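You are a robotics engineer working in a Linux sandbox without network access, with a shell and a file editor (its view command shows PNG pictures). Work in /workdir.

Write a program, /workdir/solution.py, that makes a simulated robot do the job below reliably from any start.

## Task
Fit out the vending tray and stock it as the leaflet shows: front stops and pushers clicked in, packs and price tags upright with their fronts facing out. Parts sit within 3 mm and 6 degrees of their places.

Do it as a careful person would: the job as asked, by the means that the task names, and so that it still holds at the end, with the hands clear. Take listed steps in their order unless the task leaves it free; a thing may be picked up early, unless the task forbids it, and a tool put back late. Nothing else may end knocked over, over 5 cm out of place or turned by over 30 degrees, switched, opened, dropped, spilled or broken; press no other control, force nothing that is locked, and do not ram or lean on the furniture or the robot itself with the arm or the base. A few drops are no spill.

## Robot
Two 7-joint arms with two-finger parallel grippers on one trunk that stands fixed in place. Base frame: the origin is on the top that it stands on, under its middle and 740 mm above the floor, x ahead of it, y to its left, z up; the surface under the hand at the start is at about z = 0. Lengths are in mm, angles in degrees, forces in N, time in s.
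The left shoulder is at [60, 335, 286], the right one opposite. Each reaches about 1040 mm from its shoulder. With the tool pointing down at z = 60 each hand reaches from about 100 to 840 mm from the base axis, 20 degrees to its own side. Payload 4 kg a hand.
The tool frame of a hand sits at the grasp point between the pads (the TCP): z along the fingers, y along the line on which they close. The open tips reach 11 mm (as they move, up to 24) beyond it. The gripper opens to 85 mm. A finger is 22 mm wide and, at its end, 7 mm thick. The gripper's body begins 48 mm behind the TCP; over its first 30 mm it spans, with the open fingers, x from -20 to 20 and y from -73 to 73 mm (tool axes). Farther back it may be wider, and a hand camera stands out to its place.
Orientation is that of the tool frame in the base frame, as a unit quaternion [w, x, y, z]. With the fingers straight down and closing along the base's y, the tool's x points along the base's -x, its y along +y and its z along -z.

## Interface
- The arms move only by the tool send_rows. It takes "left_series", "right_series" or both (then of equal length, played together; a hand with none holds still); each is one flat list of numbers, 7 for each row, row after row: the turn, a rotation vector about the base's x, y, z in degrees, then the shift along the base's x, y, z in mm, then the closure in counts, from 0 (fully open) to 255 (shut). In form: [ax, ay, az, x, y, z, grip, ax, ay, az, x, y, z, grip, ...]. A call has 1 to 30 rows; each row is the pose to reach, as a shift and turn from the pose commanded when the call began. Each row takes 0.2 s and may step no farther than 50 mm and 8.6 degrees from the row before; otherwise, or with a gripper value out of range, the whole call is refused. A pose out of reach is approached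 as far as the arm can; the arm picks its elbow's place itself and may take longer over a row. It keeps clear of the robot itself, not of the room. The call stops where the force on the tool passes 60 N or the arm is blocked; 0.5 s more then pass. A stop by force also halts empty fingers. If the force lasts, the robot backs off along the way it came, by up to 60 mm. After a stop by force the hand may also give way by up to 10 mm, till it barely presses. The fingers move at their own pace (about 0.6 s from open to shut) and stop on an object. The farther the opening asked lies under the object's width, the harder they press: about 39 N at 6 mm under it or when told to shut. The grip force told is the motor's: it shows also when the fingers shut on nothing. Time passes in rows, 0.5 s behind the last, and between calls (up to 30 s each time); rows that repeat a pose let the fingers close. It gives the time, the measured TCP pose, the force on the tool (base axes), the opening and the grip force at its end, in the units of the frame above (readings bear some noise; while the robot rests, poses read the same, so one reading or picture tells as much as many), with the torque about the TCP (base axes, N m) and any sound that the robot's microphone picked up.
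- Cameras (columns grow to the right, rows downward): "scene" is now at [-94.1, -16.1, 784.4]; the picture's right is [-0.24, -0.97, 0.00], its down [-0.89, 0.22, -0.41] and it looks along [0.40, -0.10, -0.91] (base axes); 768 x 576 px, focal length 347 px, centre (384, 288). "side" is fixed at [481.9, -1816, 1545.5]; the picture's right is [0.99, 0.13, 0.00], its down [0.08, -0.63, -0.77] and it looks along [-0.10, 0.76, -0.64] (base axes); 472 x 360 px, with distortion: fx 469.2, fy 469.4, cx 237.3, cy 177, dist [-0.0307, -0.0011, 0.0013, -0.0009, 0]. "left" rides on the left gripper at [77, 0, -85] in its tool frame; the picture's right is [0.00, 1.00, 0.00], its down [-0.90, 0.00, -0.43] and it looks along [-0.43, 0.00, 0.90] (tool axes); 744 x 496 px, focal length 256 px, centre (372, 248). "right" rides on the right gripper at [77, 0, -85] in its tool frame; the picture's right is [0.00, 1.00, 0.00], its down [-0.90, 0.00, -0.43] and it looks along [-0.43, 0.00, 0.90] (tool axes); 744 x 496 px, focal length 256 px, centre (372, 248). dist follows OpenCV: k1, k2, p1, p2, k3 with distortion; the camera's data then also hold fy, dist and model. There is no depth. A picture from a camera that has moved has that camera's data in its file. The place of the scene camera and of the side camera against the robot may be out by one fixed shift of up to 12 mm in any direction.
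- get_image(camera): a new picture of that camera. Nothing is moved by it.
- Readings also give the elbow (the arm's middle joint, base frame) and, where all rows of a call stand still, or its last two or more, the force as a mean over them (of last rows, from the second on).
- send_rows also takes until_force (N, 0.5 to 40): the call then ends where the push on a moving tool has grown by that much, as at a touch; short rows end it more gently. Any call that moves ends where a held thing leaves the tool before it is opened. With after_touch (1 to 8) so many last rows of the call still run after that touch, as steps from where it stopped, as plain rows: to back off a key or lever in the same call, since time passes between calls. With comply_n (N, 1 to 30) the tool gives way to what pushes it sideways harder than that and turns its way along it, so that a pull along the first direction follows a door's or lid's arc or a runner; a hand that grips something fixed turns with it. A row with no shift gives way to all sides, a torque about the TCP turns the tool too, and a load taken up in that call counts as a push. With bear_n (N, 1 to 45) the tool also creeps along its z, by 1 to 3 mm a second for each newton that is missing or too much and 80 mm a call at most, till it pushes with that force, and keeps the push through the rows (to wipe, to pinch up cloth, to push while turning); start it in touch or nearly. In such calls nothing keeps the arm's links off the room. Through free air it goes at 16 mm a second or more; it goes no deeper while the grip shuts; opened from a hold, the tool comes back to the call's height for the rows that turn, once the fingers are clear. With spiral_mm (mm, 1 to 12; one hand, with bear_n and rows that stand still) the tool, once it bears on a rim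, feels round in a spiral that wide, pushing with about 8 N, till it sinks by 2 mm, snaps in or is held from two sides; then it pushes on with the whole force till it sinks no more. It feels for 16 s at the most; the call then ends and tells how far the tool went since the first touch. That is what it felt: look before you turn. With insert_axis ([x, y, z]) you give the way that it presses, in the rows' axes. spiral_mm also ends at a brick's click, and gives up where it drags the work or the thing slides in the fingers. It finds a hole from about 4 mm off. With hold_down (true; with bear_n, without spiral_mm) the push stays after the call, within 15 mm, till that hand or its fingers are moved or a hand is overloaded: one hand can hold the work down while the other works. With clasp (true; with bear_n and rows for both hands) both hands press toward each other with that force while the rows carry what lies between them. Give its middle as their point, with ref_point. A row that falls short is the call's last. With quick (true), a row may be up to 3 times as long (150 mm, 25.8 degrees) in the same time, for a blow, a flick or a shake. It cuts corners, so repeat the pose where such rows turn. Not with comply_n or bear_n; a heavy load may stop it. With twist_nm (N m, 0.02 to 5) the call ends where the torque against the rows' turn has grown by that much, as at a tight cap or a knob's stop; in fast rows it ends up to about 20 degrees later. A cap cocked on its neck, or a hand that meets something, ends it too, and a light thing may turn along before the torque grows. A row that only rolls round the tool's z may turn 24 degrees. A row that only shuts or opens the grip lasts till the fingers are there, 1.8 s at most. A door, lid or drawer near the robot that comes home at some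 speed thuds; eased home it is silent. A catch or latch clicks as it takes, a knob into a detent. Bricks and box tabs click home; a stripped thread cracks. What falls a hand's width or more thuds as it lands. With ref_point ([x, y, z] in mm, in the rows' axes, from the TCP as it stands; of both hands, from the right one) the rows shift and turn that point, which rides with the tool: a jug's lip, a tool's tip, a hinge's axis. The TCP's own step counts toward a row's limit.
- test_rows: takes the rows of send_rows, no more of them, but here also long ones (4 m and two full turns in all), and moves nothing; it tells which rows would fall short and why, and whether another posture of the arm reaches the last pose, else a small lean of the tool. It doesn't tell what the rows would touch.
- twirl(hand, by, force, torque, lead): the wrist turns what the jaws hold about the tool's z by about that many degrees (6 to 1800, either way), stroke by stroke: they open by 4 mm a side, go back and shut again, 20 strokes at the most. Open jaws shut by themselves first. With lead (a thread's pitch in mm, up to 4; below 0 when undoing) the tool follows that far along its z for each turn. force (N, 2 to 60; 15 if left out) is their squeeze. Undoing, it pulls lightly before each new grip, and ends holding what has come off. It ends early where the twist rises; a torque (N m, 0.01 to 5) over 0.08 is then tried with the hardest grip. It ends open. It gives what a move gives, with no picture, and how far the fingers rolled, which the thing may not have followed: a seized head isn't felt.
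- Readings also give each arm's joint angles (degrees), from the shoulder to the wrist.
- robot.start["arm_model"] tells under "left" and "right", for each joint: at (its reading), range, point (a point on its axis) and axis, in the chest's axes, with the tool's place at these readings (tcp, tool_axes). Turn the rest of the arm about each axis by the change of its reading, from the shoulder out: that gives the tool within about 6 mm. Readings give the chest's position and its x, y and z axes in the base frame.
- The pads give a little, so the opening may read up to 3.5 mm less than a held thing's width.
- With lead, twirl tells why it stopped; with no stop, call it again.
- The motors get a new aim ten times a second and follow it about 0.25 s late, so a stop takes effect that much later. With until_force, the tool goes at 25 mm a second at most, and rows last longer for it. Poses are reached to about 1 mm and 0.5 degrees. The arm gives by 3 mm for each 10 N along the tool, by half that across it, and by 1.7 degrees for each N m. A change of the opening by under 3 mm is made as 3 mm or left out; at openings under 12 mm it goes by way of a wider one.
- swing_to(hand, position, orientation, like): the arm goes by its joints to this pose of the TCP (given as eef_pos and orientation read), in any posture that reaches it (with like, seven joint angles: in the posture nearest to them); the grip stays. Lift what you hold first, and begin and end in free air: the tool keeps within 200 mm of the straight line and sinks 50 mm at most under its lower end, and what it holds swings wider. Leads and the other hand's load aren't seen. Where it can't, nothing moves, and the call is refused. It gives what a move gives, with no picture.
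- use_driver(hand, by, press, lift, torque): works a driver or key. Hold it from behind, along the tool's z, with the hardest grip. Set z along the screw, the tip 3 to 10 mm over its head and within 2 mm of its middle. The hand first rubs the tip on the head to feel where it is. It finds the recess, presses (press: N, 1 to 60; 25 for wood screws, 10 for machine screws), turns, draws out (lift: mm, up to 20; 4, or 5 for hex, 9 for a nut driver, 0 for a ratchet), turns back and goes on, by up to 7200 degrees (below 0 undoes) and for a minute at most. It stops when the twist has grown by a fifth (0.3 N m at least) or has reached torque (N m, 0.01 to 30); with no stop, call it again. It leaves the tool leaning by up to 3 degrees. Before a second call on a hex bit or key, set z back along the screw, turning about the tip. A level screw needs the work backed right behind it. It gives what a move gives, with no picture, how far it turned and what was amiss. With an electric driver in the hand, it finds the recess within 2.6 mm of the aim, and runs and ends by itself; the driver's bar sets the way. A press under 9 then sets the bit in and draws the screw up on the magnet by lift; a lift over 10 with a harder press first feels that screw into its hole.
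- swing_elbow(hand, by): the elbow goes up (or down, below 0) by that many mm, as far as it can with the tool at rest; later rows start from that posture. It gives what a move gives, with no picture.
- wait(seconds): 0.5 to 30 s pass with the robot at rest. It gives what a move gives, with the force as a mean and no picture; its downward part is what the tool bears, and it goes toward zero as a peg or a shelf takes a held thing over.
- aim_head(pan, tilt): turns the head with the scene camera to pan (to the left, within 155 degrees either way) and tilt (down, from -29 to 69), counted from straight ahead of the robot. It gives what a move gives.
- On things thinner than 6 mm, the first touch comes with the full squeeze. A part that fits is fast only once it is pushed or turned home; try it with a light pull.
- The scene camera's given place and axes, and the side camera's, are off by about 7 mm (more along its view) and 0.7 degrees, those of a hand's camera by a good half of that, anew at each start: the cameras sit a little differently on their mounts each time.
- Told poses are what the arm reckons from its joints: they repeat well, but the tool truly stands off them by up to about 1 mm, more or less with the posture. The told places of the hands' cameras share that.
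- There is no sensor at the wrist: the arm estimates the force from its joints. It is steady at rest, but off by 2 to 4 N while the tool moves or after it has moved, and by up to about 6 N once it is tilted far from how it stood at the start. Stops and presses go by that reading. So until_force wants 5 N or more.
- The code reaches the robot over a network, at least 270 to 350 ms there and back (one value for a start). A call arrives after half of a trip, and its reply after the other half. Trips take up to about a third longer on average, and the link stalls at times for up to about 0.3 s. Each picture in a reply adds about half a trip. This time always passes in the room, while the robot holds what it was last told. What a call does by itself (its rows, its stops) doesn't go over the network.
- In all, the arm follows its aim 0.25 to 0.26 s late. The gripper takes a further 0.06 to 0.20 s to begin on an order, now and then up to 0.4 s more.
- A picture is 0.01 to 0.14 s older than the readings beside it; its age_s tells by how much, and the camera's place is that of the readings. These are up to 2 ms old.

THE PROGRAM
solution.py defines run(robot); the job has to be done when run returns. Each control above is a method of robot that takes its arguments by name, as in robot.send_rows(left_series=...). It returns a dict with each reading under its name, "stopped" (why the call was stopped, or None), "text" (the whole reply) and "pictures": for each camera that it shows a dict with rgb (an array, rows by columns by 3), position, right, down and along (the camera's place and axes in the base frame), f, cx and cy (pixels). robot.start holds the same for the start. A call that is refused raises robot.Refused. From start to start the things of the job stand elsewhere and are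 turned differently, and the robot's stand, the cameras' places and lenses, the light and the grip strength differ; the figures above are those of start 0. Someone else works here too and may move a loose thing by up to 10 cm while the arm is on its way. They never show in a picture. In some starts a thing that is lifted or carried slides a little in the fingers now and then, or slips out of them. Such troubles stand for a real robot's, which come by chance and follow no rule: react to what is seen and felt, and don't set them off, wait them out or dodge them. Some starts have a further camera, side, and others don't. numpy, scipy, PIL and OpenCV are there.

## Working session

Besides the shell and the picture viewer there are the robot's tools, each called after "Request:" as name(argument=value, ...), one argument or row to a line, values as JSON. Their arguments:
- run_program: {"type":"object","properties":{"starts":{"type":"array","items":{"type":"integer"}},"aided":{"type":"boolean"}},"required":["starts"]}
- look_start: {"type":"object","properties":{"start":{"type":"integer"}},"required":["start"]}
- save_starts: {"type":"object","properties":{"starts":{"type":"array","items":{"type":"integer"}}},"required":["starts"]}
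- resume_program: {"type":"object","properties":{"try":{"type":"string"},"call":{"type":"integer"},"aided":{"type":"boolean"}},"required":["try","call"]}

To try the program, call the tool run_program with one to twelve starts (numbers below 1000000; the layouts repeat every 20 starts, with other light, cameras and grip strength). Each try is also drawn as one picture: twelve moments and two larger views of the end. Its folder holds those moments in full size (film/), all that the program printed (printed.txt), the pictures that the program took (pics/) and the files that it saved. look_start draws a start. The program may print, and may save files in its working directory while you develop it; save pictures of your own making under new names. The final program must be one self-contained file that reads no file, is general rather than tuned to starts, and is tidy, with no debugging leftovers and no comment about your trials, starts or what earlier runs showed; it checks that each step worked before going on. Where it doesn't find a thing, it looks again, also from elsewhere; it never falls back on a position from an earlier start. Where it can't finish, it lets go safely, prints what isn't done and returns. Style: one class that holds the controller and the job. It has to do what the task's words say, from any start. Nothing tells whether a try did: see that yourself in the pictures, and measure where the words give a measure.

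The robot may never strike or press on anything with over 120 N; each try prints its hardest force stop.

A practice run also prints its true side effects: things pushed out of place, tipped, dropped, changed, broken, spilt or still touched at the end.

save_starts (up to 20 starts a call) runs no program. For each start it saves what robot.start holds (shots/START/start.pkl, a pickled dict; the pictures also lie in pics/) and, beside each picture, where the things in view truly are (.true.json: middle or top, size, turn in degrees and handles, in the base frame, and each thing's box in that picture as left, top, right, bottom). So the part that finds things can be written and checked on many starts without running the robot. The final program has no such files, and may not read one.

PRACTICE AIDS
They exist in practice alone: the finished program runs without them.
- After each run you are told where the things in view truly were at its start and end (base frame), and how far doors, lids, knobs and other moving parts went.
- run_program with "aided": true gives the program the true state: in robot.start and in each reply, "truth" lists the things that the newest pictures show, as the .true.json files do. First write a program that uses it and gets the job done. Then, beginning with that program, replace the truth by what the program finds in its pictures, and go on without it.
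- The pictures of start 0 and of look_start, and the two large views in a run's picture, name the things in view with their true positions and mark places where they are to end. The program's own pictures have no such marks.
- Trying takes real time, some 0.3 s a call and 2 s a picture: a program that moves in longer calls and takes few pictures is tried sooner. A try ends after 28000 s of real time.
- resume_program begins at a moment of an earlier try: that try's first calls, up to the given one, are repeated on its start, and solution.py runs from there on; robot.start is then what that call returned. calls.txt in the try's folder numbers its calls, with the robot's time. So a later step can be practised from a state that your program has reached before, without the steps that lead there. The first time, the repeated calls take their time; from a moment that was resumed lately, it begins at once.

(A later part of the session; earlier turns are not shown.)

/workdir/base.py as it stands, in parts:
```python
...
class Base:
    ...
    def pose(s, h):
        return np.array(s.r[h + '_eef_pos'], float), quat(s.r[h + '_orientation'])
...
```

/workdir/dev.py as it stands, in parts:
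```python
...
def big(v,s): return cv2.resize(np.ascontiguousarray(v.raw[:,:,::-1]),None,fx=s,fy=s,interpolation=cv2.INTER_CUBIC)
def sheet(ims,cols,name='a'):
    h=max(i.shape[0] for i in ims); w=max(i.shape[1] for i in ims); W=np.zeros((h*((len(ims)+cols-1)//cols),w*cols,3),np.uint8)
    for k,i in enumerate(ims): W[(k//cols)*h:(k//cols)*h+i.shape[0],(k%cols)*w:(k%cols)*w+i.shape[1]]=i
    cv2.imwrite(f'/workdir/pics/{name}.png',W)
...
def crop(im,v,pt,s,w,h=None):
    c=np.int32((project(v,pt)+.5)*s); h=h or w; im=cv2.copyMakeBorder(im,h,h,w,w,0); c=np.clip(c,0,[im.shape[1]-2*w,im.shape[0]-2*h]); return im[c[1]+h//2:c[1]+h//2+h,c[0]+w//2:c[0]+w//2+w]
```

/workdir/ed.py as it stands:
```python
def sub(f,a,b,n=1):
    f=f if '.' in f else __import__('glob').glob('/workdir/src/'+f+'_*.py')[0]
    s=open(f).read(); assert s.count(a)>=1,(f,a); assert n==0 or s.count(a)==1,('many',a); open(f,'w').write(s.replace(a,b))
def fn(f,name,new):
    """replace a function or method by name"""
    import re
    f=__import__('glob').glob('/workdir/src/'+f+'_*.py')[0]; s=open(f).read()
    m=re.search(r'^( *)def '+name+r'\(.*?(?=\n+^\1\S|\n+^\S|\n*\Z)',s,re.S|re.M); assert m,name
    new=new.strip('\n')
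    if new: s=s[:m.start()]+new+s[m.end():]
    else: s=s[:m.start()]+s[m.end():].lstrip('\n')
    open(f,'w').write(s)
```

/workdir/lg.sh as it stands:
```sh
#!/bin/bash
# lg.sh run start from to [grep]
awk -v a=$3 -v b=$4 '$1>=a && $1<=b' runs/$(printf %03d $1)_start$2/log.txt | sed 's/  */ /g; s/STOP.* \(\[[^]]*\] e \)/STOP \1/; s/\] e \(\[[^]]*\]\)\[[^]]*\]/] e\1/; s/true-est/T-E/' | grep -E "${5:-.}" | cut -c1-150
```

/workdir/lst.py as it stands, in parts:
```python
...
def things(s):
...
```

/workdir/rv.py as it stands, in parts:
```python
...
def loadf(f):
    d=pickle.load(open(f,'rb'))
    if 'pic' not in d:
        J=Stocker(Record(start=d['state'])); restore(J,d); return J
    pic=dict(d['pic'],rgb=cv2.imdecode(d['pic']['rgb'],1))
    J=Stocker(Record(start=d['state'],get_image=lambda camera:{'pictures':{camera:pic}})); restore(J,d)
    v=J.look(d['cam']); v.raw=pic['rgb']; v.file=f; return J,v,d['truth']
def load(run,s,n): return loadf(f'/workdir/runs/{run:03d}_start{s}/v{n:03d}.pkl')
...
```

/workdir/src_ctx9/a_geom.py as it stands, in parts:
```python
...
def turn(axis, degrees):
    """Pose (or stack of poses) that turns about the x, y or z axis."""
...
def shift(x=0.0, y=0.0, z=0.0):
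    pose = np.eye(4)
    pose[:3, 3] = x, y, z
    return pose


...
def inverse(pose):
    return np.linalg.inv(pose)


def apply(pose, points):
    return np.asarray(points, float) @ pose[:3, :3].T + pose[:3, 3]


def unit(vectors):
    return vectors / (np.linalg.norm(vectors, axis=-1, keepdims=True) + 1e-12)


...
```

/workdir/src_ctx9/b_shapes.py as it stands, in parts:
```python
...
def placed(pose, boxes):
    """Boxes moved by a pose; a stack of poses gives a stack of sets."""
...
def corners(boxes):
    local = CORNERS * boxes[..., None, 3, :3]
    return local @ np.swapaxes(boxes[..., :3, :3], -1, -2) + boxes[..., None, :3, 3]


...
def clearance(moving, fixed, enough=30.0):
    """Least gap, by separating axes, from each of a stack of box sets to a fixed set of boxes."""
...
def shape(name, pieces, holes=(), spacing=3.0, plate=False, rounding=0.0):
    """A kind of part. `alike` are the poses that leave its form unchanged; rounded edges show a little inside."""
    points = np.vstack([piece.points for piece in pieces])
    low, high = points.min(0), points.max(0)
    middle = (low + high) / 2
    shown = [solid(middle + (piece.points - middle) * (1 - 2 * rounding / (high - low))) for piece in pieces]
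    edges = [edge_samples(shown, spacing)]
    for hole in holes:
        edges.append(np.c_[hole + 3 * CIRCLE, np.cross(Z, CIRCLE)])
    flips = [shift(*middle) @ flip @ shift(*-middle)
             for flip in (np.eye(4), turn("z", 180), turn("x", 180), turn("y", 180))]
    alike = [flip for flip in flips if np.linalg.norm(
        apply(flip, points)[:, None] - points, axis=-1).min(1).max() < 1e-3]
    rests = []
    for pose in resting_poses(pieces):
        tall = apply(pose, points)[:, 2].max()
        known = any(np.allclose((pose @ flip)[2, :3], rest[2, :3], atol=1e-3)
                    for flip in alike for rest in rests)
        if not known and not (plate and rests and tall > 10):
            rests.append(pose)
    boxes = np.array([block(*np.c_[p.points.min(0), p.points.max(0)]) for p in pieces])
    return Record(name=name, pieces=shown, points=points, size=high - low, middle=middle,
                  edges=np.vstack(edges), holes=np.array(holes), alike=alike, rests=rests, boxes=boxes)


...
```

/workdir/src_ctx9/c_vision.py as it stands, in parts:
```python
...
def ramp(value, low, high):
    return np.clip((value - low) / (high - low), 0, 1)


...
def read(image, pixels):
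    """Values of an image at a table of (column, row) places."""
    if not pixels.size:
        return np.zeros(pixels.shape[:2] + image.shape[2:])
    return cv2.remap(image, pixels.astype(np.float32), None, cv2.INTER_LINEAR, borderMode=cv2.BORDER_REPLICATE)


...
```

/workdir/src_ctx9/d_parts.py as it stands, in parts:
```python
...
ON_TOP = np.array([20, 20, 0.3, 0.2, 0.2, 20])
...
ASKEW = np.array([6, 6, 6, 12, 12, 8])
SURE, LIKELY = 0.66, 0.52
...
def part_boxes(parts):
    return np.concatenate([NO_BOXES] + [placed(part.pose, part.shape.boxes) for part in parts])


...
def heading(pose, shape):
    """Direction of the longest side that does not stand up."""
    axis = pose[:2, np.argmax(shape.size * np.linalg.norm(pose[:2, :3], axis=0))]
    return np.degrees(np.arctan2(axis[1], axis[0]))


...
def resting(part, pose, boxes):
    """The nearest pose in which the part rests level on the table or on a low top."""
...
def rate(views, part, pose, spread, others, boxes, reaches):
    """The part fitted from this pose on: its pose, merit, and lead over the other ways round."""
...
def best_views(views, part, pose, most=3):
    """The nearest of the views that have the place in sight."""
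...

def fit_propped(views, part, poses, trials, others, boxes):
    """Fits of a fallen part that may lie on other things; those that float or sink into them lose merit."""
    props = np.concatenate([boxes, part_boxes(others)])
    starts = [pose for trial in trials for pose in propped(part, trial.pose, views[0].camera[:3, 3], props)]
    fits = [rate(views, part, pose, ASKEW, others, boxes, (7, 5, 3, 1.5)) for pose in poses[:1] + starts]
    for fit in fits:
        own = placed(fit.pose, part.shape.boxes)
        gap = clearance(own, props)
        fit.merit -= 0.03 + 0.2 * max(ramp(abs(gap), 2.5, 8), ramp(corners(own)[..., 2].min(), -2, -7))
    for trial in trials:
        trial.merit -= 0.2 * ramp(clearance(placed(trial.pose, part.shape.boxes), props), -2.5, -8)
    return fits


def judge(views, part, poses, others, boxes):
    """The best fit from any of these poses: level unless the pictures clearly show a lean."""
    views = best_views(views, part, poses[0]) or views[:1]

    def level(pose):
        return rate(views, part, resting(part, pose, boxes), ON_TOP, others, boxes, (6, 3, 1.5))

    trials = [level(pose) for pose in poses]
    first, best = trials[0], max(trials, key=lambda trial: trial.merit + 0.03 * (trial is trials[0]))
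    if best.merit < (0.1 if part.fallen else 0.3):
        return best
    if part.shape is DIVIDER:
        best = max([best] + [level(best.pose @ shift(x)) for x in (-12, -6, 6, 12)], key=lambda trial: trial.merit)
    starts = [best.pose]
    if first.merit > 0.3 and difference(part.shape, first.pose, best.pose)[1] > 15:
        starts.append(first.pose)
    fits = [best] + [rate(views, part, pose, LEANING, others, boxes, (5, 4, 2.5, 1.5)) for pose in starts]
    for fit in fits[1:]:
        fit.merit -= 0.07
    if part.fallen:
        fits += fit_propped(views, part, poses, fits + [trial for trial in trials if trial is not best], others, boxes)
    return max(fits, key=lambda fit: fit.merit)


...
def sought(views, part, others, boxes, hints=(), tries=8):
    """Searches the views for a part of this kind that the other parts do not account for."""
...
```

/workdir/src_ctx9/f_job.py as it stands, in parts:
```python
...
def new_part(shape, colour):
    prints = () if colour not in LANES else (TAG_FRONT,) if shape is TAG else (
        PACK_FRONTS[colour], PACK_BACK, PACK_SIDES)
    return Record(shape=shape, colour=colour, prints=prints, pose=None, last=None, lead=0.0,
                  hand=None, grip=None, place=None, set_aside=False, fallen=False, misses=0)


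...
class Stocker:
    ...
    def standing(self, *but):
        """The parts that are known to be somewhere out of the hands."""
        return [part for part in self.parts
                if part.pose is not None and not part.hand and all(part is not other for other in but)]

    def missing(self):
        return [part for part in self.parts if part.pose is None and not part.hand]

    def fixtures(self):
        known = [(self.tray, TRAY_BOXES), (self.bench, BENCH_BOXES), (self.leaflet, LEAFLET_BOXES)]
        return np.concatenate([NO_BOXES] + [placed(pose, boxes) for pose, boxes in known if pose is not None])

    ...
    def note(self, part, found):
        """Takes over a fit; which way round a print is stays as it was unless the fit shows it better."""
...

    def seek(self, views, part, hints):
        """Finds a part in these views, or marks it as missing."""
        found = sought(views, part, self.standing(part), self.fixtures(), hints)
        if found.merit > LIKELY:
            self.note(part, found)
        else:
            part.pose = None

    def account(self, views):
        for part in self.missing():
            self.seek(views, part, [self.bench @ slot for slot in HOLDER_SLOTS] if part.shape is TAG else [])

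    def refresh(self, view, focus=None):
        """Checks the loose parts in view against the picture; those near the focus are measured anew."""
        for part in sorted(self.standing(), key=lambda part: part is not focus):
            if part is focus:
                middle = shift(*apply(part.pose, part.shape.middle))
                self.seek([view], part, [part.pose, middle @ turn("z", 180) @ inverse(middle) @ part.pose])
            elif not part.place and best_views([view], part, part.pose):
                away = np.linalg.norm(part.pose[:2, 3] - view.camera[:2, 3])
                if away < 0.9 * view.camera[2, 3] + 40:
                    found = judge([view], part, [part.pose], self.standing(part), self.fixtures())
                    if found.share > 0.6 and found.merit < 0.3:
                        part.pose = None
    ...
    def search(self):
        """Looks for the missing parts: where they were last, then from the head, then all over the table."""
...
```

```bash
cd /workdir && ./lg.sh 17 68 1230 1395 'note.*tag|plan|!!|- |==' | cut -c1-110; echo; grep -nE "!!|== fill" runs/017_start79/log.txt | sed 's/  */ /g' | cut -c1-110 | tail -32
```

```text
1230.9 note purple price tag [461.8 -25. 33.2] t10 m0.86 sh1.00 L1 
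1230.9 note red price tag [462.8 124.9 20. ] t0 m0.91 sh0.90 L1 
1230.9 note teal price tag [462.7 50.3 20. ] t0 m0.79 sh0.94 L1 
1230.9 plan right 0.4 [461.6 -20.3 59.9] lean 10 open 18 cpu 0.9
1230.9 !! pick the price tag does not stay in one place
1230.9 == fill ['purple price tag at x -100, y 70'] call 600
1230.9 - free_hands
1230.9 - search
1230.9 plan right 0.4 [461.6 -20.3 59.9] lean 10 open 18 cpu 1.0
1230.9 plan right 0.2 [461.6 -20.3 59.9] lean 10 open 18 cpu 1.0
1241.8 note purple price tag [462.3 -27.3 33.1] t14 m0.85 sh1.00 L0 
1241.8 note red price tag [462.7 124.7 20. ] t0 m0.87 sh0.92 L0 
1241.8 note teal price tag [462.6 50. 20. ] t0 m0.86 sh0.94 L0 
1241.8 plan left 2.0 [462.1 -30.6 62.5] lean 1 open 18 cpu 0.9
1258.9 note purple price tag [462.8 -18.8 36.8] t16 m0.86 sh1.00 L0 
1258.9 note teal price tag [463. 50.2 20. ] t0 m0.90 sh0.99 L0 
1258.9 plan left 0.7 [462.9 -11.5 62.9] lean 16 open 18 cpu 1.0
1262.6 note purple price tag [462.3 -13.5 35.8] t28 m0.76 sh1.00 L0 
1262.6 note teal price tag [462.4 50.3 20. ] t0 m0.84 sh0.99 L1 
1262.6 - view_of
1269.1 note purple price tag [460.6 -25.6 16.2] t0 m0.81 sh0.74 L1 
1269.1 note red price tag [463.3 124.3 20. ] t0 m0.85 sh0.81 L1 
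1269.1 note teal price tag [463.1 49.6 20. ] t0 m0.82 sh0.84 L1 
1269.1 - view_of
1276.7 note purple price tag [458.2 -25.3 30.3] t10 m0.70 sh1.00 L2 
1276.7 note red price tag [462.6 124.6 20. ] t0 m0.78 sh0.82 L5 
1276.7 note teal price tag [462.3 50. 20. ] t0 m0.73 sh0.82 L6 
1276.7 - view_of
1279.9 note purple price tag [461.3 -25. 26.1] t47 m0.70 sh1.00 L8 
1279.9 note red price tag [462.6 124.5 20. ] t0 m0.78 sh0.82 L5 
1279.9 note teal price tag [462.3 49.9 20. ] t0 m0.73 sh0.82 L7 
1279.9 plan left inf [470.2 7. 17.6] lean 91 open 18 cpu 0.8
1279.9 !! pick the price tag cannot be grasped where it is
1279.9 == fill ['purple price tag at x -100, y 70'] call 619
1279.9 - free_hands
1279.9 - search
1279.9 plan left inf [470.2 7. 17.6] lean 91 open 18 cpu 0.8
1279.9 plan left inf [470.2 7. 17.6] lean 91 open 18 cpu 0.8
1279.9 - move_aside
1279.9 plan left inf [470.2 7. 17.6] lean 91 open 18 cpu 0.8
1279.9 plan left 0.2 [302.2 -49.5 58.1] lean 0 open 18 cpu 1.7
1292.0 plan left -0.9 [304.3 -49.1 58.1] lean 0 open 18 cpu 1.6
1296.0 plan left -0.9 [303.6 -49.3 58.1] lean 0 open 18 cpu 1.6
1306.1 - put_down
1327.3 == fill ['white divider at x -8, y -100'] call 635
1327.3 plan left 0.6 [606.4 306. 46.1] lean 0 open 18 cpu 0.9
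1332.4 plan left -0.4 [606.4 305.5 46.1] lean 0 open 18 cpu 0.9
1335.6 plan left -0.4 [606.3 305.4 46.1] lean 0 open 18 cpu 0.9
1369.0 == fill ['purple price tag at x -100, y 70'] call 657
1369.0 plan left inf [470.2 7. 17.6] lean 91 open 18 cpu 0.8
1369.0 plan left inf [470.2 7. 17.6] lean 91 open 18 cpu 0.8
1369.0 - move_aside
1369.0 plan left inf [470.2 7. 17.6] lean 91 open 18 cpu 0.8
1369.0 plan left 0.1 [302.2 -49.1 58.1] lean 0 open 18 cpu 1.7
1378.4 plan left -0.9 [303.2 -49.6 58.1] lean 0 open 18 cpu 1.7
1382.3 plan left -0.9 [303. -49.6 58.1] lean 0 open 18 cpu 1.7
1392.2 - put_down

282: 398.6 !! send the front stop left the hand
283: 398.6 == fill ['blue front stop at x -72, y 0'] call 179
325: 451.8 == fill ['blue front stop at x -72, y -70'] call 208
370: 527.8 == fill ['orange pusher at x 6, y 70'] call 246
389: 552.8 !! send the pusher left the hand
390: 552.8 == fill ['orange pusher at x 6, y 70'] call 258
431: 601.6 == fill ['orange pusher at x 6, y 0'] call 285
471: 653.4 == fill ['orange pusher at x 6, y -70'] call 311
486: 678.6 !! send the pusher left the hand
487: 678.6 == fill ['orange pusher at x 6, y -70'] call 323
546: 770.3 == fill ['purple price tag at x -100, y 70'] call 371
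581: 811.5 == fill ['red price tag at x -100, y 0'] call 395
612: 847.1 == fill ['teal price tag at x -100, y -70'] call 416
627: 877.3 !! send the price tag left the hand
628: 877.3 == fill ['teal price tag at x -100, y -70'] call 428
668: 918.8 !! pick the price tag does not stay in one place
669: 918.8 == fill ['teal price tag at x -100, y -70'] call 453
716: 978.3 !! pick the price tag does not stay in one place
717: 978.3 == fill ['teal price tag at x -100, y -70'] call 483
763:1044.8 !! pick the price tag does not stay in one place
764:1044.8 == fill ['teal price tag at x -100, y -70'] call 513
817:1123.6 == fill ['teal price tag at x -100, y -70'] call 551
867:1186.9 == fill ['purple small pack at x -22, y 70'] call 588
891:1218.2 !! seat the small pack does not go into its place
892:1218.2 == fill ['purple small pack at x -22, y 70'] call 604
930:1276.7 == fill ['purple small pack at x -49, y 70'] call 632
961:1317.5 == fill ['teal small pack at x -22, y -70'] call 652
993:1356.5 == fill ['teal small pack at x -49, y -70'] call 673
1025:1413.9 !! seat the small pack is off by 2.5 mm and 0.1 degrees
1026:1413.9 == fill ['teal small pack at x -49, y -70'] call 698
1068:1465.7 == fill ['teal small pack at x -49, y -70'] call 719
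1097:1506.3 == fill ['red large pack at x -36, y 0'] call 741
```

```bash
cd /workdir && ./lg.sh 17 79 860 1125 'note teal price|!!|- (search|put|move|hand)|==' | cut -c1-110; ./lg.sh 17 79 1195 1280 '^ *[0-9.]+ +(l|r) |FIT|LOW|!!|HELD|note purple small|- put' | cut -c1-130 | head -50
```

```text
 864.2 note teal price tag [463.3 -50.2 20.1] t0 m0.85 sh0.96 L0 
 868.1 note teal price tag [463.2 -50.4 20.1] t0 m0.87 sh0.96 L0 
 877.3 !! send the price tag left the hand
 877.3 == fill ['teal price tag at x -100, y -70'] call 428
 880.5 - search
 882.4 note teal price tag [457.6 -50.7 20.1] t0 m0.76 sh0.97 L1 
 888.1 note teal price tag [457.6 -49.5 28.2] t29 m0.69 sh1.00 L0 
 892.8 note teal price tag [457.4 -41.8 33. ] t43 m0.58 sh1.00 L0 
 899.2 note teal price tag [458.2 -47.7 29. ] t7 m0.80 sh1.00 L0 
 904.5 note teal price tag [457.5 -49.4 30.2] t48 m0.68 sh1.00 L0 
 909.4 note teal price tag [457.8 -49.4 20.1] t0 m0.90 sh1.00 L0 
 914.4 note teal price tag [457.5 -49.1 29.3] t48 m0.72 sh1.00 L0 
 918.8 note teal price tag [458. -49.5 20.1] t0 m0.90 sh1.00 L0 
 918.8 !! pick the price tag does not stay in one place
 918.8 == fill ['teal price tag at x -100, y -70'] call 453
 918.8 - search
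 926.1 note teal price tag [457.3 -51.6 27.3] t14 m0.70 sh1.00 L0 
 929.9 note teal price tag [457.3 -49.6 20.1] t0 m0.56 sh1.00 L0 
 935.7 note teal price tag [460.6 -50.4 31. ] t29 m0.69 sh1.00 L0 
 942.8 note teal price tag [455.2 -50.5 20.1] t0 m0.75 sh0.87 L1 
 947.4 note teal price tag [455.2 -50.5 19.4] t2 m0.74 sh0.86 L1 
 955.2 note teal price tag [457.4 -55.1 39.5] t45 m0.67 sh1.00 L0 
 960.3 note teal price tag [458. -50.2 28.6] t1 m0.80 sh1.00 L0 
 965.1 note teal price tag [457.4 -52.1 27.4] t13 m0.70 sh1.00 L0 
 969.1 note teal price tag [457.9 -53.7 30.1] t29 m0.56 sh1.00 L0 
 978.3 note teal price tag [457.6 -58.1 26.5] t35 m0.75 sh1.00 L0 
 978.3 !! pick the price tag does not stay in one place
 978.3 == fill ['teal price tag at x -100, y -70'] call 483
 978.3 - search
 987.1 note teal price tag [456.9 -49.8 20.1] t0 m0.86 sh1.00 L0 
 995.7 note teal price tag [457.5 -52. 29.2] t15 m0.72 sh1.00 L0 
 999.9 note teal price tag [457.1 -46.6 31.1] t46 m0.59 sh1.00 L0 
1005.5 note teal price tag [460.9 -50.4 31. ] t29 m0.69 sh1.00 L1 
1012.6 note teal price tag [453.5 -51.4 15.8] t11 m0.81 sh0.81 L1 
1016.3 note teal price tag [453.5 -51.1 15. ] t11 m0.77 sh0.80 L1 
1023.4 note teal price tag [457.5 -55. 33.1] t15 m0.62 sh1.00 L0 
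1027.0 note teal price tag [458.6 -60.4 38.9] t32 m0.56 sh1.00 L1 
1036.2 note teal price tag [458.8 -56.9 16. ] t4 m0.77 sh0.91 L0 
1044.8 note teal price tag [457.2 -52.2 27.1] t14 m0.66 sh1.00 L0 
1044.8 !! pick the price tag does not stay in one place
1044.8 == fill ['teal price tag at x -100, y -70'] call 513
1044.8 - search
1051.1 note teal price tag [457.5 -46.8 32.1] t52 m0.72 sh1.00 L0 
1057.1 note teal price tag [458.1 -49. 20.1] t0 m0.88 sh1.00 L0 
1063.0 note teal price tag [457.4 -51.9 27.6] t14 m0.65 sh1.00 L0 
1066.5 note teal price tag [457.3 -49.6 20.1] t0 m0.58 sh1.00 L0 
1071.9 note teal price tag [460.8 -50.4 31. ] t29 m0.67 sh1.00 L1 
1078.8 note teal price tag [453.7 -51.6 15.9] t10 m0.79 sh0.78 L1 
1082.5 note teal price tag [453.8 -51.3 15.3] t11 m0.77 sh0.78 L1 
1090.0 note teal price tag [457.5 -54.1 30.9] t14 m0.64 sh1.00 L0 
1093.7 note teal price tag [458.2 -49.9 20.1] t0 m0.58 sh0.97 L0 
1104.6 - put_down
1123.6 == fill ['teal price tag at x -100, y -70'] call 551
1196.3 l 20 [ 161.7 -186.1 144.7] e[ 0.1 -0.4 -0.3] F [ 1. 0.3 -1. ] g 64.4 0.1
1196.3 note purple small pack [ 161.8 -186.6 37. ] t0 m0.76 sh1.00 L4 
1199.3 l 1 [ 160.9 -186.2 134.3] e[-0.9 0.4 0.2] F [ 1.6 0.8 -0.2] g 64.4 0.1
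1199.3 note purple small pack [ 161.9 -186.8 37. ] t0 m0.76 sh1.00 L4 
1201.9 l 1 [ 161.2 -187. 130.7] e[-0.7 -0.2 0.6] F [1.4 0.7 0.4] g 64.4 0.1
1205.4 l 13 9 [ 161.8 -187.2 79.1] e[-0.1 -0.4 0. ] F [1.2 0.5 0.9] g 64.4 0.1
1206.8 l 2 [ 162. -187.2 79.5] e[ 0.1 -0.4 0.4] F [ 1. -0.1 0.8] g 50.0 20.2
1209.2 l 4 [ 161.9 -186.9 123.7] e[-0.1 0.3 -0.8] F [-0.5 0.4 -1.5] g 50.0 19.7
1213.8 l 12 [315.5 20.2 149.6] e[0.1 0.1 0.1] F [ 0.5 0.9 -0.5] g 50.0 20.1
1213.8 look 115 left call 601 [ 13 36 -56 107 36 57 95] HELD 
1215.4 l 1 [315.5 19.1 147.7] e[ 0. -0.9 0.2] F [ 0.8 0.1 -0.4] g 50.0 20.0
1216.5 l 1 8 [315.5 20.2 145.5] e[ 0. 0.2 -0. ] F [ 1.5 0.9 -0.7] g 50.0 19.9
1218.2 l 20 7 STOP [315.7 20.1 140.9] e[ 0.2 0.1 54.4] F [ 1.2 1.4 -1.5] g 50.0 20.1
1218.2 LOW [ 0.2 0.1 49.4]
1218.2 !! seat the small pack does not go into its place
1218.2 - put_down
1226.5 l 30 [550.7 134.8 175.3] e[ 0.1 -0.5 0.8] F [ 0.6 1.8 -1.3] g 50.0 19.7
1228.6 l 6 [576.2 147.9 124.8] e[-0.3 -0.2 0.3] F [-0.3 -0.1 -0.6] g 50.0 20.4
1233.9 l 29 7 STOP [576.3 147.8 79.4] e[-0.2 -0.3 24.9] F [0.3 2.1 0.2] g 50.0 20.2
1235.3 l 2 [576.3 147.8 79.3] e[ 0. 0. -0.1] F [ 0.9 1.5 -0.6] g 57.2 0.1
1236.7 l 3 [576.5 148.1 124.4] e[0.2 0.3 0.1] F [ 1.1 0.4 -0.6] g 57.2 0.0
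1241.7 l 3 [576.6 148.5 145.1] e[0.1 0.2 0.1] F [1.5 0. 0.3] g 64.4 0.1
1241.7 note purple small pack [576.3 148.5 37. ] t0 m0.77 sh1.00 L4 
1245.2 l 1 [576.6 148.5 133.8] e[ 0.3 0. -0.3] F [0. 0.3 0.3] g 64.4 0.0
1245.2 note purple small pack [576.3 148.7 37. ] t0 m0.76 sh1.00 L4 
1248.3 l 1 [576.5 148.9 130. ] e[ 0.2 0.2 -0.1] F [0.6 0.4 0.7] g 64.4 0.2
1251.7 l 13 9 [576.4 148.9 78.9] e[ 0.1 0.2 -0.2] F [1.4 0.7 0.5] g 64.4 0.0
1253.3 l 2 [576.3 148.8 79.2] e[0. 0.1 0.1] F [1. 0.9 0.8] g 50.0 20.3
1255.1 l 4 [576.6 149.4 124.3] e[0.3 0.6 0.1] F [ 0. 1.4 -1.2] g 50.0 20.2
1262.5 l 30 [340.3 32.1 174.6] e[-0.2 -0.5 0.4] F [ 1.9 1.2 -2.1] g 50.0 19.8
1264.3 l 5 [314.7 20.1 148.8] e[-0.3 0.1 -0.4] F [ 0.9 1.4 -0.5] g 50.0 20.3
1264.3 look 118 left call 624 [ 14 35 -54 108 34 55 97] HELD 
1265.9 l 1 [315.2 20. 146.6] e[ 0.2 -0. -0.6] F [ 1. 0.6 -1.5] g 50.0 19.5
1267.0 l 1 8 [315.3 20.1 145.7] e[0.3 0.1 0.5] F [ 0.2 0.2 -1.4] g 50.0 20.2
1272.0 l 20 7 STOP [315.2 19.9 91. ] e[ 0.2 -0.1 4.8] F [ 0.7 1.1 -0.2] g 50.0 20.6
1272.0 LOW [ 0.2 -0.1 -0.2]
1273.4 l 2 [315.2 20. 90.9] e[ 0. 0.1 -0.1] F [ 0.8 1.1 -0.2] g 57.2 0.1
1274.9 l 3 [314.8 20. 135.9] e[-0.4 0. 0. ] F [ 1.4 0.6 -0.2] g 57.2 0.2
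1276.7 l 2 [313.8 -24.8 156.4] e[-0.6 0.2 0.3] F [0.3 0.6 0.1] g 57.2 0.0
1276.7 FIT purple small pack m0.70 sh1.00 L5 [ 0.9 -0.4 0. ] 0.1 
```

```bash
cd /workdir && ./lg.sh 17 79 1370 1470 '^ *[0-9.]+ +(l|r) |FIT|LOW|!!|HELD|note teal small|- put|look' | cut -c1-130 | head -44
```

```text
1370.1 l 1 [-19.4 765.2 300.1] e[0.6 0.2 0.1] F [0.2 1.5 0.2] g 57.6 0.1
1375.4 r 19 [ 402.2 -285.4 145.1] e[0.1 0.8 0.1] F [-0.4 0.4 0.4] g 63.6 0.2
1375.4 look 128 right call 679 [ 0 19 -10 119 4 43 -112]
1375.4 note teal small pack [ 402.5 -284.4 37. ] t0 m0.81 sh1.00 L4 
1379.1 r 1 [ 402.5 -284.6 126.9] e[-0. -0.2 -0.2] F [-0.3 0.6 0.7] g 63.6 0.1
1379.1 look 129 right call 682 [ 1 21 -8 120 4 39 -116]
1379.1 note teal small pack [ 402.6 -283.4 37. ] t2 m0.79 sh1.00 L5 
1382.4 r 1 [ 402.8 -283. 123.1] e[0.2 0.4 0. ] F [ 0.1 -0.1 0.5] g 63.6 0.1
1385.9 r 13 9 [ 402.7 -283.6 72.3] e[ 0.1 -0.2 0.2] F [-0.3 0. -0.2] g 63.6 0.1
1387.3 r 2 [ 402.5 -283.7 72.3] e[-0.1 -0.3 0.2] F [-0.4 0.1 0.4] g 49.2 11.5
1389.0 r 4 [ 402.9 -283.6 117.6] e[0.4 0.1 0.3] F [-0.1 0.7 -1.2] g 49.2 11.4
1396.5 r 30 [ 326.2 -155.6 201.9] e[-0.3 0.1 -0.4] F [-0.3 0.9 -0.4] g 49.2 11.7
1399.8 r 12 [ 285. -119. 166.3] e[-0.5 0.6 -0. ] F [-0.7 0.1 -0.7] g 49.2 11.6
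1399.8 look 130 right call 690 [-10 29 -72 122 35 54 97] HELD 
1401.3 r 1 [ 286. -118.9 164.4] e[0.5 0.4 0.1] F [-0.6 0.7 -1. ] g 49.2 11.7
1402.4 r 1 8 [ 286. -119.2 162.2] e[ 0.5 0.1 -0.1] F [-0.1 -0.1 0.1] g 49.2 11.3
1409.0 r 28 7 STOP [ 285.1 -119.6 83.8] e[-0.4 -0.3 4.5] F [-1. 0.9 0.1] g 49.2 11.1
1409.0 LOW [-0.4 -0.3 -0.5]
1410.5 r 2 [ 285.1 -119.6 83.8] e[0. 0. 0.] F [-0.9 1. 0.5] g 57.6 0.2
1412.2 r 4 [ 285.3 -119.6 129.7] e[0.2 0. 0.9] F [-0.5 0.6 -1. ] g 57.6 0.2
1413.9 r 2 [285.2 -74.1 149.7] e[-0.3 0.5 -0.2] F [ 0.6 0.7 -0.5] g 57.6 0.0
1413.9 look 131 right call 698 [ 2 33 -66 118 38 54 91]
1413.9 FIT teal small pack m0.73 sh0.89 L5 [-2.5 0.4 0. ] 0.1 
1413.9 note teal small pack [ 283.4 -118.6 49. ] t0 m0.73 sh0.89 L5 
1413.9 !! seat the small pack is off by 2.5 mm and 0.1 degrees
1417.0 r 2 [257.2 -49.7 206. ] e[ 0.5 -0.6 1. ] F [-0.3 0.3 -0.7] g 84.4 0.0
1417.0 look 132 right call 701 [ 3 28 -72 112 30 62 92]
1423.4 r 23 [334.9 -49. 204.8] e[ 0.2 0.1 -0.2] F [0.4 1.2 1.5] g 84.4 0.0
1423.4 look 133 right call 704 [ 29 19 -21 105 8 57 -54]
1423.4 FIT white divider m0.76 sh0.63 L0 [ 0.2 -0.3 0. ] 0.3 
1423.4 FIT white divider m0.70 sh1.00 L0 [ 0.4 -0.4 0. ] 0.2 
1423.4 FIT white divider m0.71 sh1.00 L0 [ 0. -0.4 0. ] 0.1 
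1423.4 FIT white divider m0.77 sh0.63 L0 [ 0.3 -0. 0. ] 0.1 
1423.4 FIT purple price tag m0.85 sh0.82 L3 [ 0.5 -0. -0. ] 0.1 
1423.4 FIT red price tag m0.86 sh0.75 L3 [ 0.3 -0.2 -0. ] 0.0 
1423.4 FIT teal price tag m0.84 sh0.82 L3 [ 0. -0.2 -0. ] 0.3 
1423.4 FIT purple small pack m0.80 sh0.78 L2 [ 1.2 -0.8 0. ] 0.3 
1423.4 FIT purple small pack m0.73 sh0.86 L3 [-0.4 -1.1 -0. ] 0.2 
1423.4 FIT teal small pack m0.79 sh0.81 L0 [-1. 0.4 -0. ] 0.3 
1432.1 r 23 [ 283.6 -118.5 144.9] e[ 0.2 0.1 -0.1] F [0.6 1. 0.2] g 63.6 0.0
1432.1 look 134 right call 707 [ -7 31 -68 124 38 50 95]
1432.1 note teal small pack [ 283.6 -119.3 49. ] t0 m0.77 sh0.88 L7 
1435.9 r 1 [ 284. -119.3 139.7] e[ 0.4 -0. 0.6] F [-0.7 0.3 0.6] g 63.6 0.0
1435.9 look 135 right call 709 [ -6 31 -67 124 38 50 94]
```

```bash
cd /workdir && export OMP_NUM_THREADS=1 && cat > t15.py <<'E'
# tray estimate over time, relative to the median
from rv import *
for d in sorted(glob.glob(f'runs/{int(sys.argv[1]):03d}_start*')):
    T=[];N=[]
    for f in sorted(glob.glob(d+'/v*.pkl'))[14:]:
        x=pickle.load(open(f,'rb')); t=x['tray']
        if not T or not np.allclose(t,T[-1]): T.append(t); N.append(x['cam'][0])
    P=np.array([t[:2,3] for t in T]); m=np.median(P,0); b=x['bench'][:2,3]
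    print(d[14:],m.round(1),'bench',b.round(1),'dx',' '.join(f'{v:.1f}' for v in (P-m)[-16:,0]),'| max dy %.1f'%np.abs(P-m)[:,1].max())
E
python3 t15.py 17; grep -n "look" runs/017_start79/log.txt | awk '$2>880 && $2<950' | cut -c1-40
```

```text
61 [335.   -0.2] bench [334.6   0.4] dx -0.1 0.5 0.5 1.2 1.2 0.8 0.8 0.8 0.8 0.8 0.6 0.3 -0.1 -0.1 0.0 0.0 | max dy 0.7
62 [335.9 -99.9] bench [ 335.8 -100. ] dx -0.3 -0.0 -0.0 -0.1 -0.1 -0.4 0.0 0.1 0.1 0.1 0.1 0.1 0.9 1.1 0.8 0.9 | max dy 0.9
64 [285.1   0.6] bench [284.7   0.6] dx -0.3 0.5 0.5 0.4 0.4 0.0 0.0 0.0 0.0 0.0 0.0 0.0 0.0 0.0 -0.1 -0.1 | max dy 0.9
65 [335.8 -50.1] bench [335.6 -50.4] dx -0.0 0.7 0.7 0.4 0.4 0.3 0.3 0.3 0.3 0.3 0.3 0.3 -0.3 -0.1 0.1 -0.2 | max dy 0.5
68 [334.5  50.8] bench [334.9  50.8] dx -0.0 -0.0 0.0 -0.0 -0.0 -0.0 -0.0 -0.0 -0.0 -0.0 -0.0 -0.0 0.0 -0.0 -0.0 -0.0 | max dy 1.0
69 [335.6 -50.6] bench [334.8 -50.5] dx 0.5 0.9 0.9 1.1 1.1 0.1 0.1 0.1 0.0 -0.0 -0.0 -0.0 -0.0 -0.0 0.9 0.6 | max dy 0.8
71 [335.7 -50.9] bench [335.6 -50.9] dx 0.4 0.2 0.2 0.1 0.1 0.5 0.1 0.0 0.0 0.0 0.0 0.0 0.2 -0.2 -0.2 -0.1 | max dy 0.7
73 [336.1 -50.5] bench [335.8 -50. ] dx -0.1 0.3 0.3 0.3 0.3 -0.0 -0.0 0.2 0.5 0.1 0.1 0.1 -0.2 -0.0 -0.3 0.4 | max dy 1.1
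74 [235.2 -50.6] bench [234.8 -51.2] dx 0.0 0.0 0.1 0.5 0.5 0.4 0.4 0.1 0.1 0.1 0.4 0.6 -0.2 0.0 -0.2 -0.1 | max dy 0.5
76 [335.6  50.3] bench [336.   50.6] dx -0.1 0.1 0.1 0.2 0.2 0.2 0.2 0.4 0.4 0.4 0.4 0.4 0.4 0.4 0.0 0.1 | max dy 0.6
78 [335.5 -49.8] bench [334.7 -49.5] dx 0.2 0.0 -0.0 0.3 0.3 0.5 0.0 -0.1 -0.3 0.1 0.1 0.1 0.3 0.2 0.4 0.3 | max dy 0.7
79 [335.6 -49.9] bench [335.3 -49.9] dx -0.1 0.8 0.8 0.8 0.8 -0.3 0.2 0.6 0.1 0.1 0.1 0.0 0.0 -0.0 0.3 -0.0 | max dy 1.0
634: 882.4 look 67 left call 432 [ 21  3
639: 888.1 look 68 left call 435 [ 26  4
643: 892.8 look 69 left call 438 [ 47  6
647: 899.2 look 70 left call 441 [ -4  4
651: 904.5 look 71 left call 444 [ 32  4
655: 909.4 look 72 left call 447 [ -7  4
660: 914.4 look 73 left call 450 [ 26  4
664: 918.8 look 74 left call 453 [ -8  4
675: 926.1 look 75 left call 456 [ 26  4
679: 929.9 look 76 left call 459 [ 38  5
683: 935.7 look 77 left call 462 [ 19  4
688: 942.8 look 78 left call 465 [ 36  4
692: 947.4 look 79 left call 468 [ 37  4
```

```bash
cd /workdir && export OMP_NUM_THREADS=1 && cat > t16.py <<'E'
# crops round a point in recorded views: run start x,y,z half n...
from rv import *
run,s=map(int,sys.argv[1:3]); P=np.array(list(map(float,sys.argv[3].split(',')))); half=float(sys.argv[4]); ims=[]
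for n in sys.argv[5:]:
    J,v,T=load(run,s,int(n)); z=int(np.clip(round(420/(2*half*256/np.linalg.norm(v.camera[:3,3]-P))),1,8))
    im=big(v,z); ims.append(crop(im,v,P,z,420))
sheet(ims,3)
E
python3 t16.py 17 79 460,-50,20 45 67 68 70 77 78 79
```

```text
(no output)
```

View /workdir/pics/a.png

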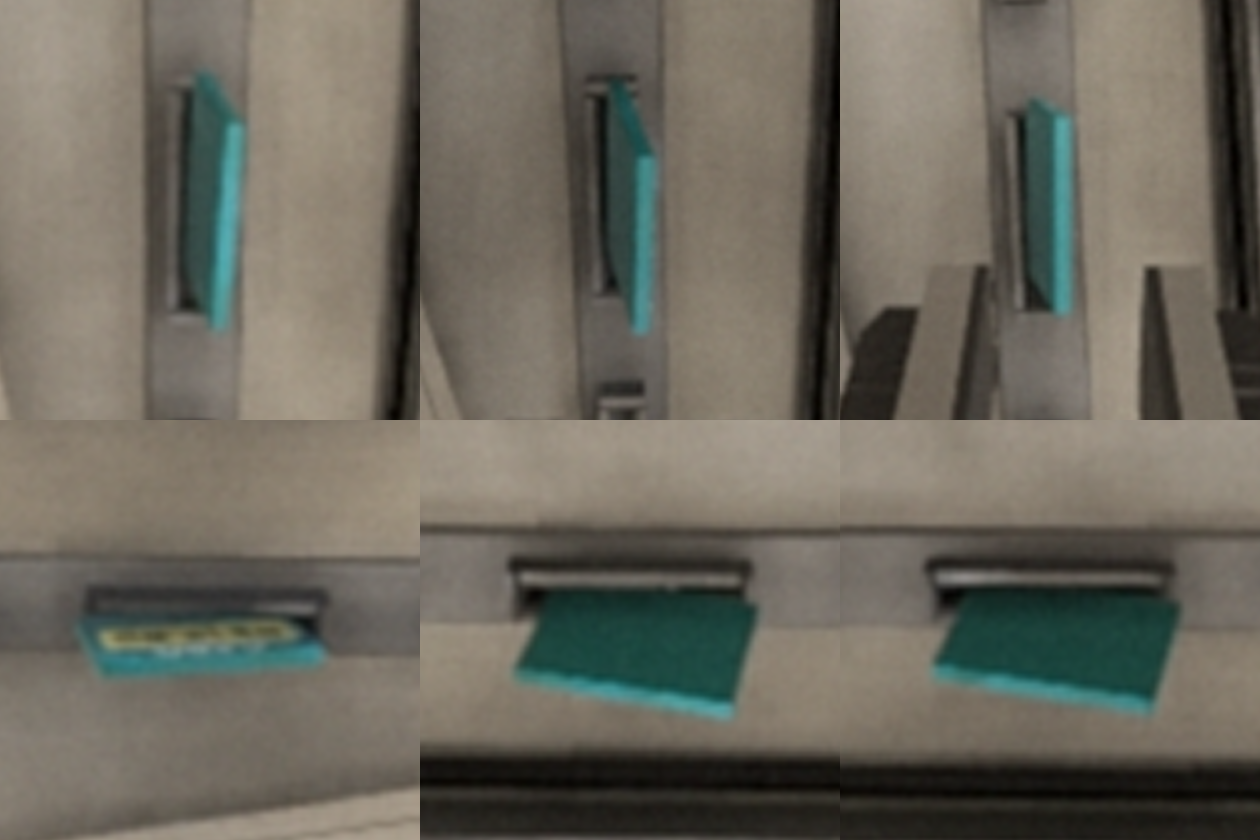

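```bash
cd /workdir && export OMP_NUM_THREADS=1 && python3 - <<'E'
from ed import *
fn('d','propped','''
def tipped(part, pose):
    """The pose as it is, and tipped every way about the part's middle."""
    frame = shift(*apply(pose, part.shape.middle)) @ turn("z", heading(pose, part.shape))
    tips = np.concatenate([[np.eye(4)]] + [turn(axis, (-45, -30, -15, 15, 30, 45)) for axis in "xy"])
    return frame @ tips @ inverse(frame) @ pose


def propped(part, pose, eye, props):
    """Poses that look much like this one from the eye, with the part lying on or against the props."""
    ray = unit(eye - apply(pose, part.shape.middle))
    slides = np.array([shift(*way * ray) for way in np.arange(-12.0, 110.0, 2.0)])
    for start in tipped(part, pose):
        own = placed(slides @ start, part.shape.boxes)
        gaps = clearance(own, props, 6.0)
        free = np.minimum(gaps, corners(own)[..., 2].min((1, 2))) > -1.5
        yield from slides[1:][free[1:] & ~free[:-1] & (gaps[1:] < 5)] @ start
''')
fn('d','fit_propped','''
def fit_propped(views, part, fits, others, boxes):
    """These fits of a fallen part, and more with it lying on other things.

    Those that float or sink into something lose merit, but an upright plate may stand in a slot."""
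    props = np.concatenate([boxes, part_boxes(others)])
    starts = [pose for fit in fits for pose in propped(part, fit.pose, views[0].camera[:3, 3], props)]
    more = [rate(views, part, pose, ASKEW, others, boxes, (7, 5, 3, 1.5)) for pose in starts]
    for k, fit in enumerate(fits + more):
        own = placed(fit.pose, part.shape.boxes)
        gap, lowest = clearance(own, props), corners(own)[..., 2].min()
        slotted = part.shape.plate and abs(fit.pose[2, 2]) > 0.85
        amiss = max(min(gap, lowest), -gap * (not slotted), -lowest)
        fit.merit -= 0.03 * (k >= len(fits)) + 0.2 * ramp(amiss, 2.5, 8)
    return fits + more


def fit_crossed(part, sightings, others, boxes):
    """The best fit to views from different sides, each of which has given a pose by itself."""
    views, poses = zip(*sightings)
    middles = np.array([apply(pose, part.shape.middle) for pose in poses])
    rays = unit(middles - [view.camera[:3, 3] for view in views])
    across = np.eye(3) - rays[:, :, None] * rays[:, None]
    crossing = np.linalg.solve(across.sum(0), np.einsum("kij,kj->i", across, middles))
    starts = [start for pose, middle in zip(poses, middles) for start in tipped(part, shift(*crossing - middle) @ pose)]
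    best = max((rate(views, part, pose, ASKEW, others, boxes, (7, 5, 3, 1.5)) for pose in starts),
               key=lambda fit: fit.merit)
    level = rate(views, part, resting(part, best.pose, boxes), ON_TOP, others, boxes, (4, 2.5, 1.5))
    return level if level.merit > best.merit - 0.03 else best
''')
sub('d','''        fits += fit_propped(views, part, poses, fits + [trial for trial in trials if trial is not best], others, boxes)
''','''        fits = fit_propped(views, part, fits + [trial for trial in trials if trial is not best], others, boxes)
''')
sub('b','alike=alike, rests=rests, boxes=boxes)','alike=alike, rests=rests, boxes=boxes, plate=plate)')
sub('f','fallen=False, misses=0)','fallen=False, sightings=[], misses=0)')
fn('f','seek','''
    def seek(self, views, part, hints):
        """Finds a part in these views, or marks it as missing.

        A fallen part may lie anyhow, so its earlier views from other sides count too, as long as they agree."""
        scene = self.standing(part), self.fixtures()
        found = sought(views, part, *scene, hints)
        if found.merit <= LIKELY:
            part.pose = None
            return
        if part.fallen:
            view, middle = (best_views(views, part, found.pose) or views)[0], apply(found.pose, part.shape.middle)
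            ray = unit(view.camera[:3, 3] - middle)
            earlier = [(other, pose) for other, pose in part.sightings
                       if unit(other.camera[:3, 3] - middle) @ ray < np.cos(np.radians(15))]
            part.sightings = [(view, found.pose)] + earlier[:2]
            joint = fit_crossed(part, part.sightings, *scene) if earlier else found
            if joint.merit > max(LIKELY, found.merit - 0.25):
                found = joint
            else:
                del part.sightings[1:]
        self.note(part, found)
''')
E
cat > t17.py <<'E'
# replay every drop: feed the views after it to seek()
from rv import *
import re
for d in sorted(sum((glob.glob('runs/'+a) for a in sys.argv[1:]),[])):
    L=open(d+'/log.txt').read().split('\n'); k=0
    for i,l in enumerate(L):
        if 'left the hand' not in l or '!!' not in l: continue
        ns=[]
        for m in L[i+1:]:
            if re.search(r' look \d+',m): ns.append(int(re.search(r' look (\d+)',m)[1]))
            g=re.search(r' g ([\d.]+) ([\d.]+)',m)
            if g and float(g[2])>5 and ns or len(ns)>=7: break
        name=re.search(r'the (.*) left',l)[1]; out=[]; p0=None; t0=time.time()
        for n in ns:
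            J,v,T=loadf(f'{d}/v{n:03d}.pkl')
            if p0 is None:
                c=[j for j,p in enumerate(J.parts) if p.shape.name==name and p.pose is None and not p.hand]
                if not c: break
                j=c[0]; p=J.parts[j]; hints=[]
            else:
                p=J.parts[j]; p.pose,p.sightings,p.lead=p0.pose,p0.sightings,p0.lead; hints=[] if p.pose is None else [p.pose]
            if p0 is None: p.sightings=[]
            p.fallen=True; M=[]; J.note=lambda p,f,o=J.note:(M.append(f.merit),o(p,f)); J.seek([v],p,hints); p0=p
            if p.pose is None: out.append(f'{n}:none'); continue
            mid=apply(p.pose,p.shape.middle); tr=[t for t in T or [] if np.linalg.norm(mid-t['centre'])<25 and np.allclose(sorted(t['size']),sorted(p.shape.size),atol=1.1)]
            out.append(f"{n}:{len(p.sightings)}v m{M[0]:.2f} {mid[0]:.0f},{mid[1]:.0f},{mid[2]:.0f} t{np.degrees(np.arccos(np.clip(p.pose[2,2],-1,1))):.0f}"+(f" E{np.linalg.norm(tr[0]['centre']-mid):.1f}/{tr[0]['tilt']}" if tr else ''))
        print(d[5:],name,' | '.join(out),f'{time.time()-t0:.0f}s',flush=True)
E
(timeout 570 python3 t17.py '017_start*' > /tmp/a.txt 2>&1 &) ; timeout 570 python3 t17.py '016_start*' > /tmp/b.txt 2>&1; sleep 1; cut -c1-300 /tmp/a.txt /tmp/b.txt
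```

```text
017_start64 divider 28:1v m0.88 342,277,24 t0 | 29:2v m0.82 342,277,24 t0 | 30:2v m0.81 342,277,24 t0 | 31:none | 32:3v m0.84 342,277,24 t0 | 33:3v m0.79 342,277,24 t0 | 34:3v m0.79 342,277,24 t0 25s
017_start64 divider 36:1v m0.89 289,99,32 t0 | 37:1v m0.82 289,99,32 t0 | 38:1v m0.79 280,99,47 t8 2s
017_start68 pusher 43:1v m0.90 317,472,12 t90 | 44:2v m0.88 317,472,12 t90 | 45:2v m0.90 316,473,10 t90 4s
017_start68 price tag 55:1v m0.89 462,-25,20 t0 | 56:1v m0.87 462,-25,20 t0 | 57:1v m0.88 462,-25,20 t0 | 58:2v m0.79 462,-25,20 t0 | 59:3v m0.85 462,-25,20 t0 | 60:3v m0.84 462,-25,20 t0 | 61:3v m0.84 462,-25,20 t0 9s
017_start68 divider 230:1v m0.84 615,291,20 t0 | 231:1v m0.94 615,290,20 t0 | 232:1v m0.87 615,291,20 t0 1s
017_start68 divider 315:1v m0.91 326,-49,32 t0 | 316:2v m0.93 326,-49,32 t0 | 317:2v m0.91 325,-49,32 t0 5s
017_start74 front stop 38:1v m0.84 438,-222,14 t101 | 39:1v m0.83 440,-218,10 t116 | 40:1v m0.86 442,-220,3 t119 6s
017_start74 pusher 47:1v m0.90 244,325,12 t90 | 48:1v m0.94 244,326,12 t90 | 49:1v m0.84 242,325,10 t90 1s
017_start79 front stop 35:1v m0.95 163,206,15 t0 | 36:1v m1.01 163,206,15 t0 | 37:1v m1.02 163,206,15 t0 3s
016_start41 divider 27:1v m0.91 399,276,24 t0 | 28:2v m0.84 399,276,24 t0 | 29:2v m0.85 399,277,24 t0 8s
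016_start41 divider 30:1v m0.92 354,123,24 t91 | 31:2v m0.94 354,124,24 t91 | 32:2v m0.92 354,124,24 t91 4s
016_start41 front stop 49:1v m0.89 338,382,7 t90 | 50:2v m0.90 339,382,7 t90 | 51:2v m0.89 339,382,7 t90 6s
016_start41 small pack 86:1v m0.73 390,375,37 t0 | 87:1v m0.81 390,375,37 t0 | 88:1v m0.81 390,375,37 t0 1s
016_start48 small pack 76:1v m0.80 311,-145,12 t90 | 77:2v m0.79 311,-144,15 t93 | 78:2v m0.78 311,-144,15 t94 5s
016_start49 pusher 44:1v m0.89 367,290,21 t59 | 45:none | 46:1v m0.88 230,-352,12 t90 | 47:none | 48:none 6s
016_start50 divider 28:1v m0.92 354,255,20 t85 | 29:2v m0.95 354,255,21 t86 | 30:2v m0.93 354,255,21 t87 4s
016_start50 price tag 57:1v m0.87 413,26,33 t14 | 58:1v m0.91 412,26,20 t0 | 59:1v m0.83 413,32,41 t46 | 60:2v m0.84 412,26,20 t0 | 61:2v m0.86 412,26,20 t0 | 62:2v m0.89 412,26,20 t0 5s
016_start50 large pack 88:1v m0.95 404,-392,53 t0 | 89:2v m0.94 404,-392,52 t0 2s
016_start52 front stop 35:1v m1.00 167,170,15 t0 | 36:2v m1.01 167,170,15 t0 | 37:2v m1.00 167,170,15 t0 5s
016_start52 pusher 51:1v m0.84 376,130,22 t74 | 52:none | 53:none 4s
016_start57 divider 24:1v m0.90 350,335,20 t6 | 25:2v m0.89 350,333,20 t0 | 26:2v m0.89 350,333,20 t0 3s
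016_start57 divider 27:1v m0.88 277,40,32 t0 | 28:2v m0.89 277,40,32 t0 | 29:2v m0.91 277,40,32 t0 4s
016_start57 front stop 46:1v m0.83 183,333,7 t90 | 47:1v m0.84 184,332,7 t90 | 48:1v m0.90 184,332,7 t90 2s
```

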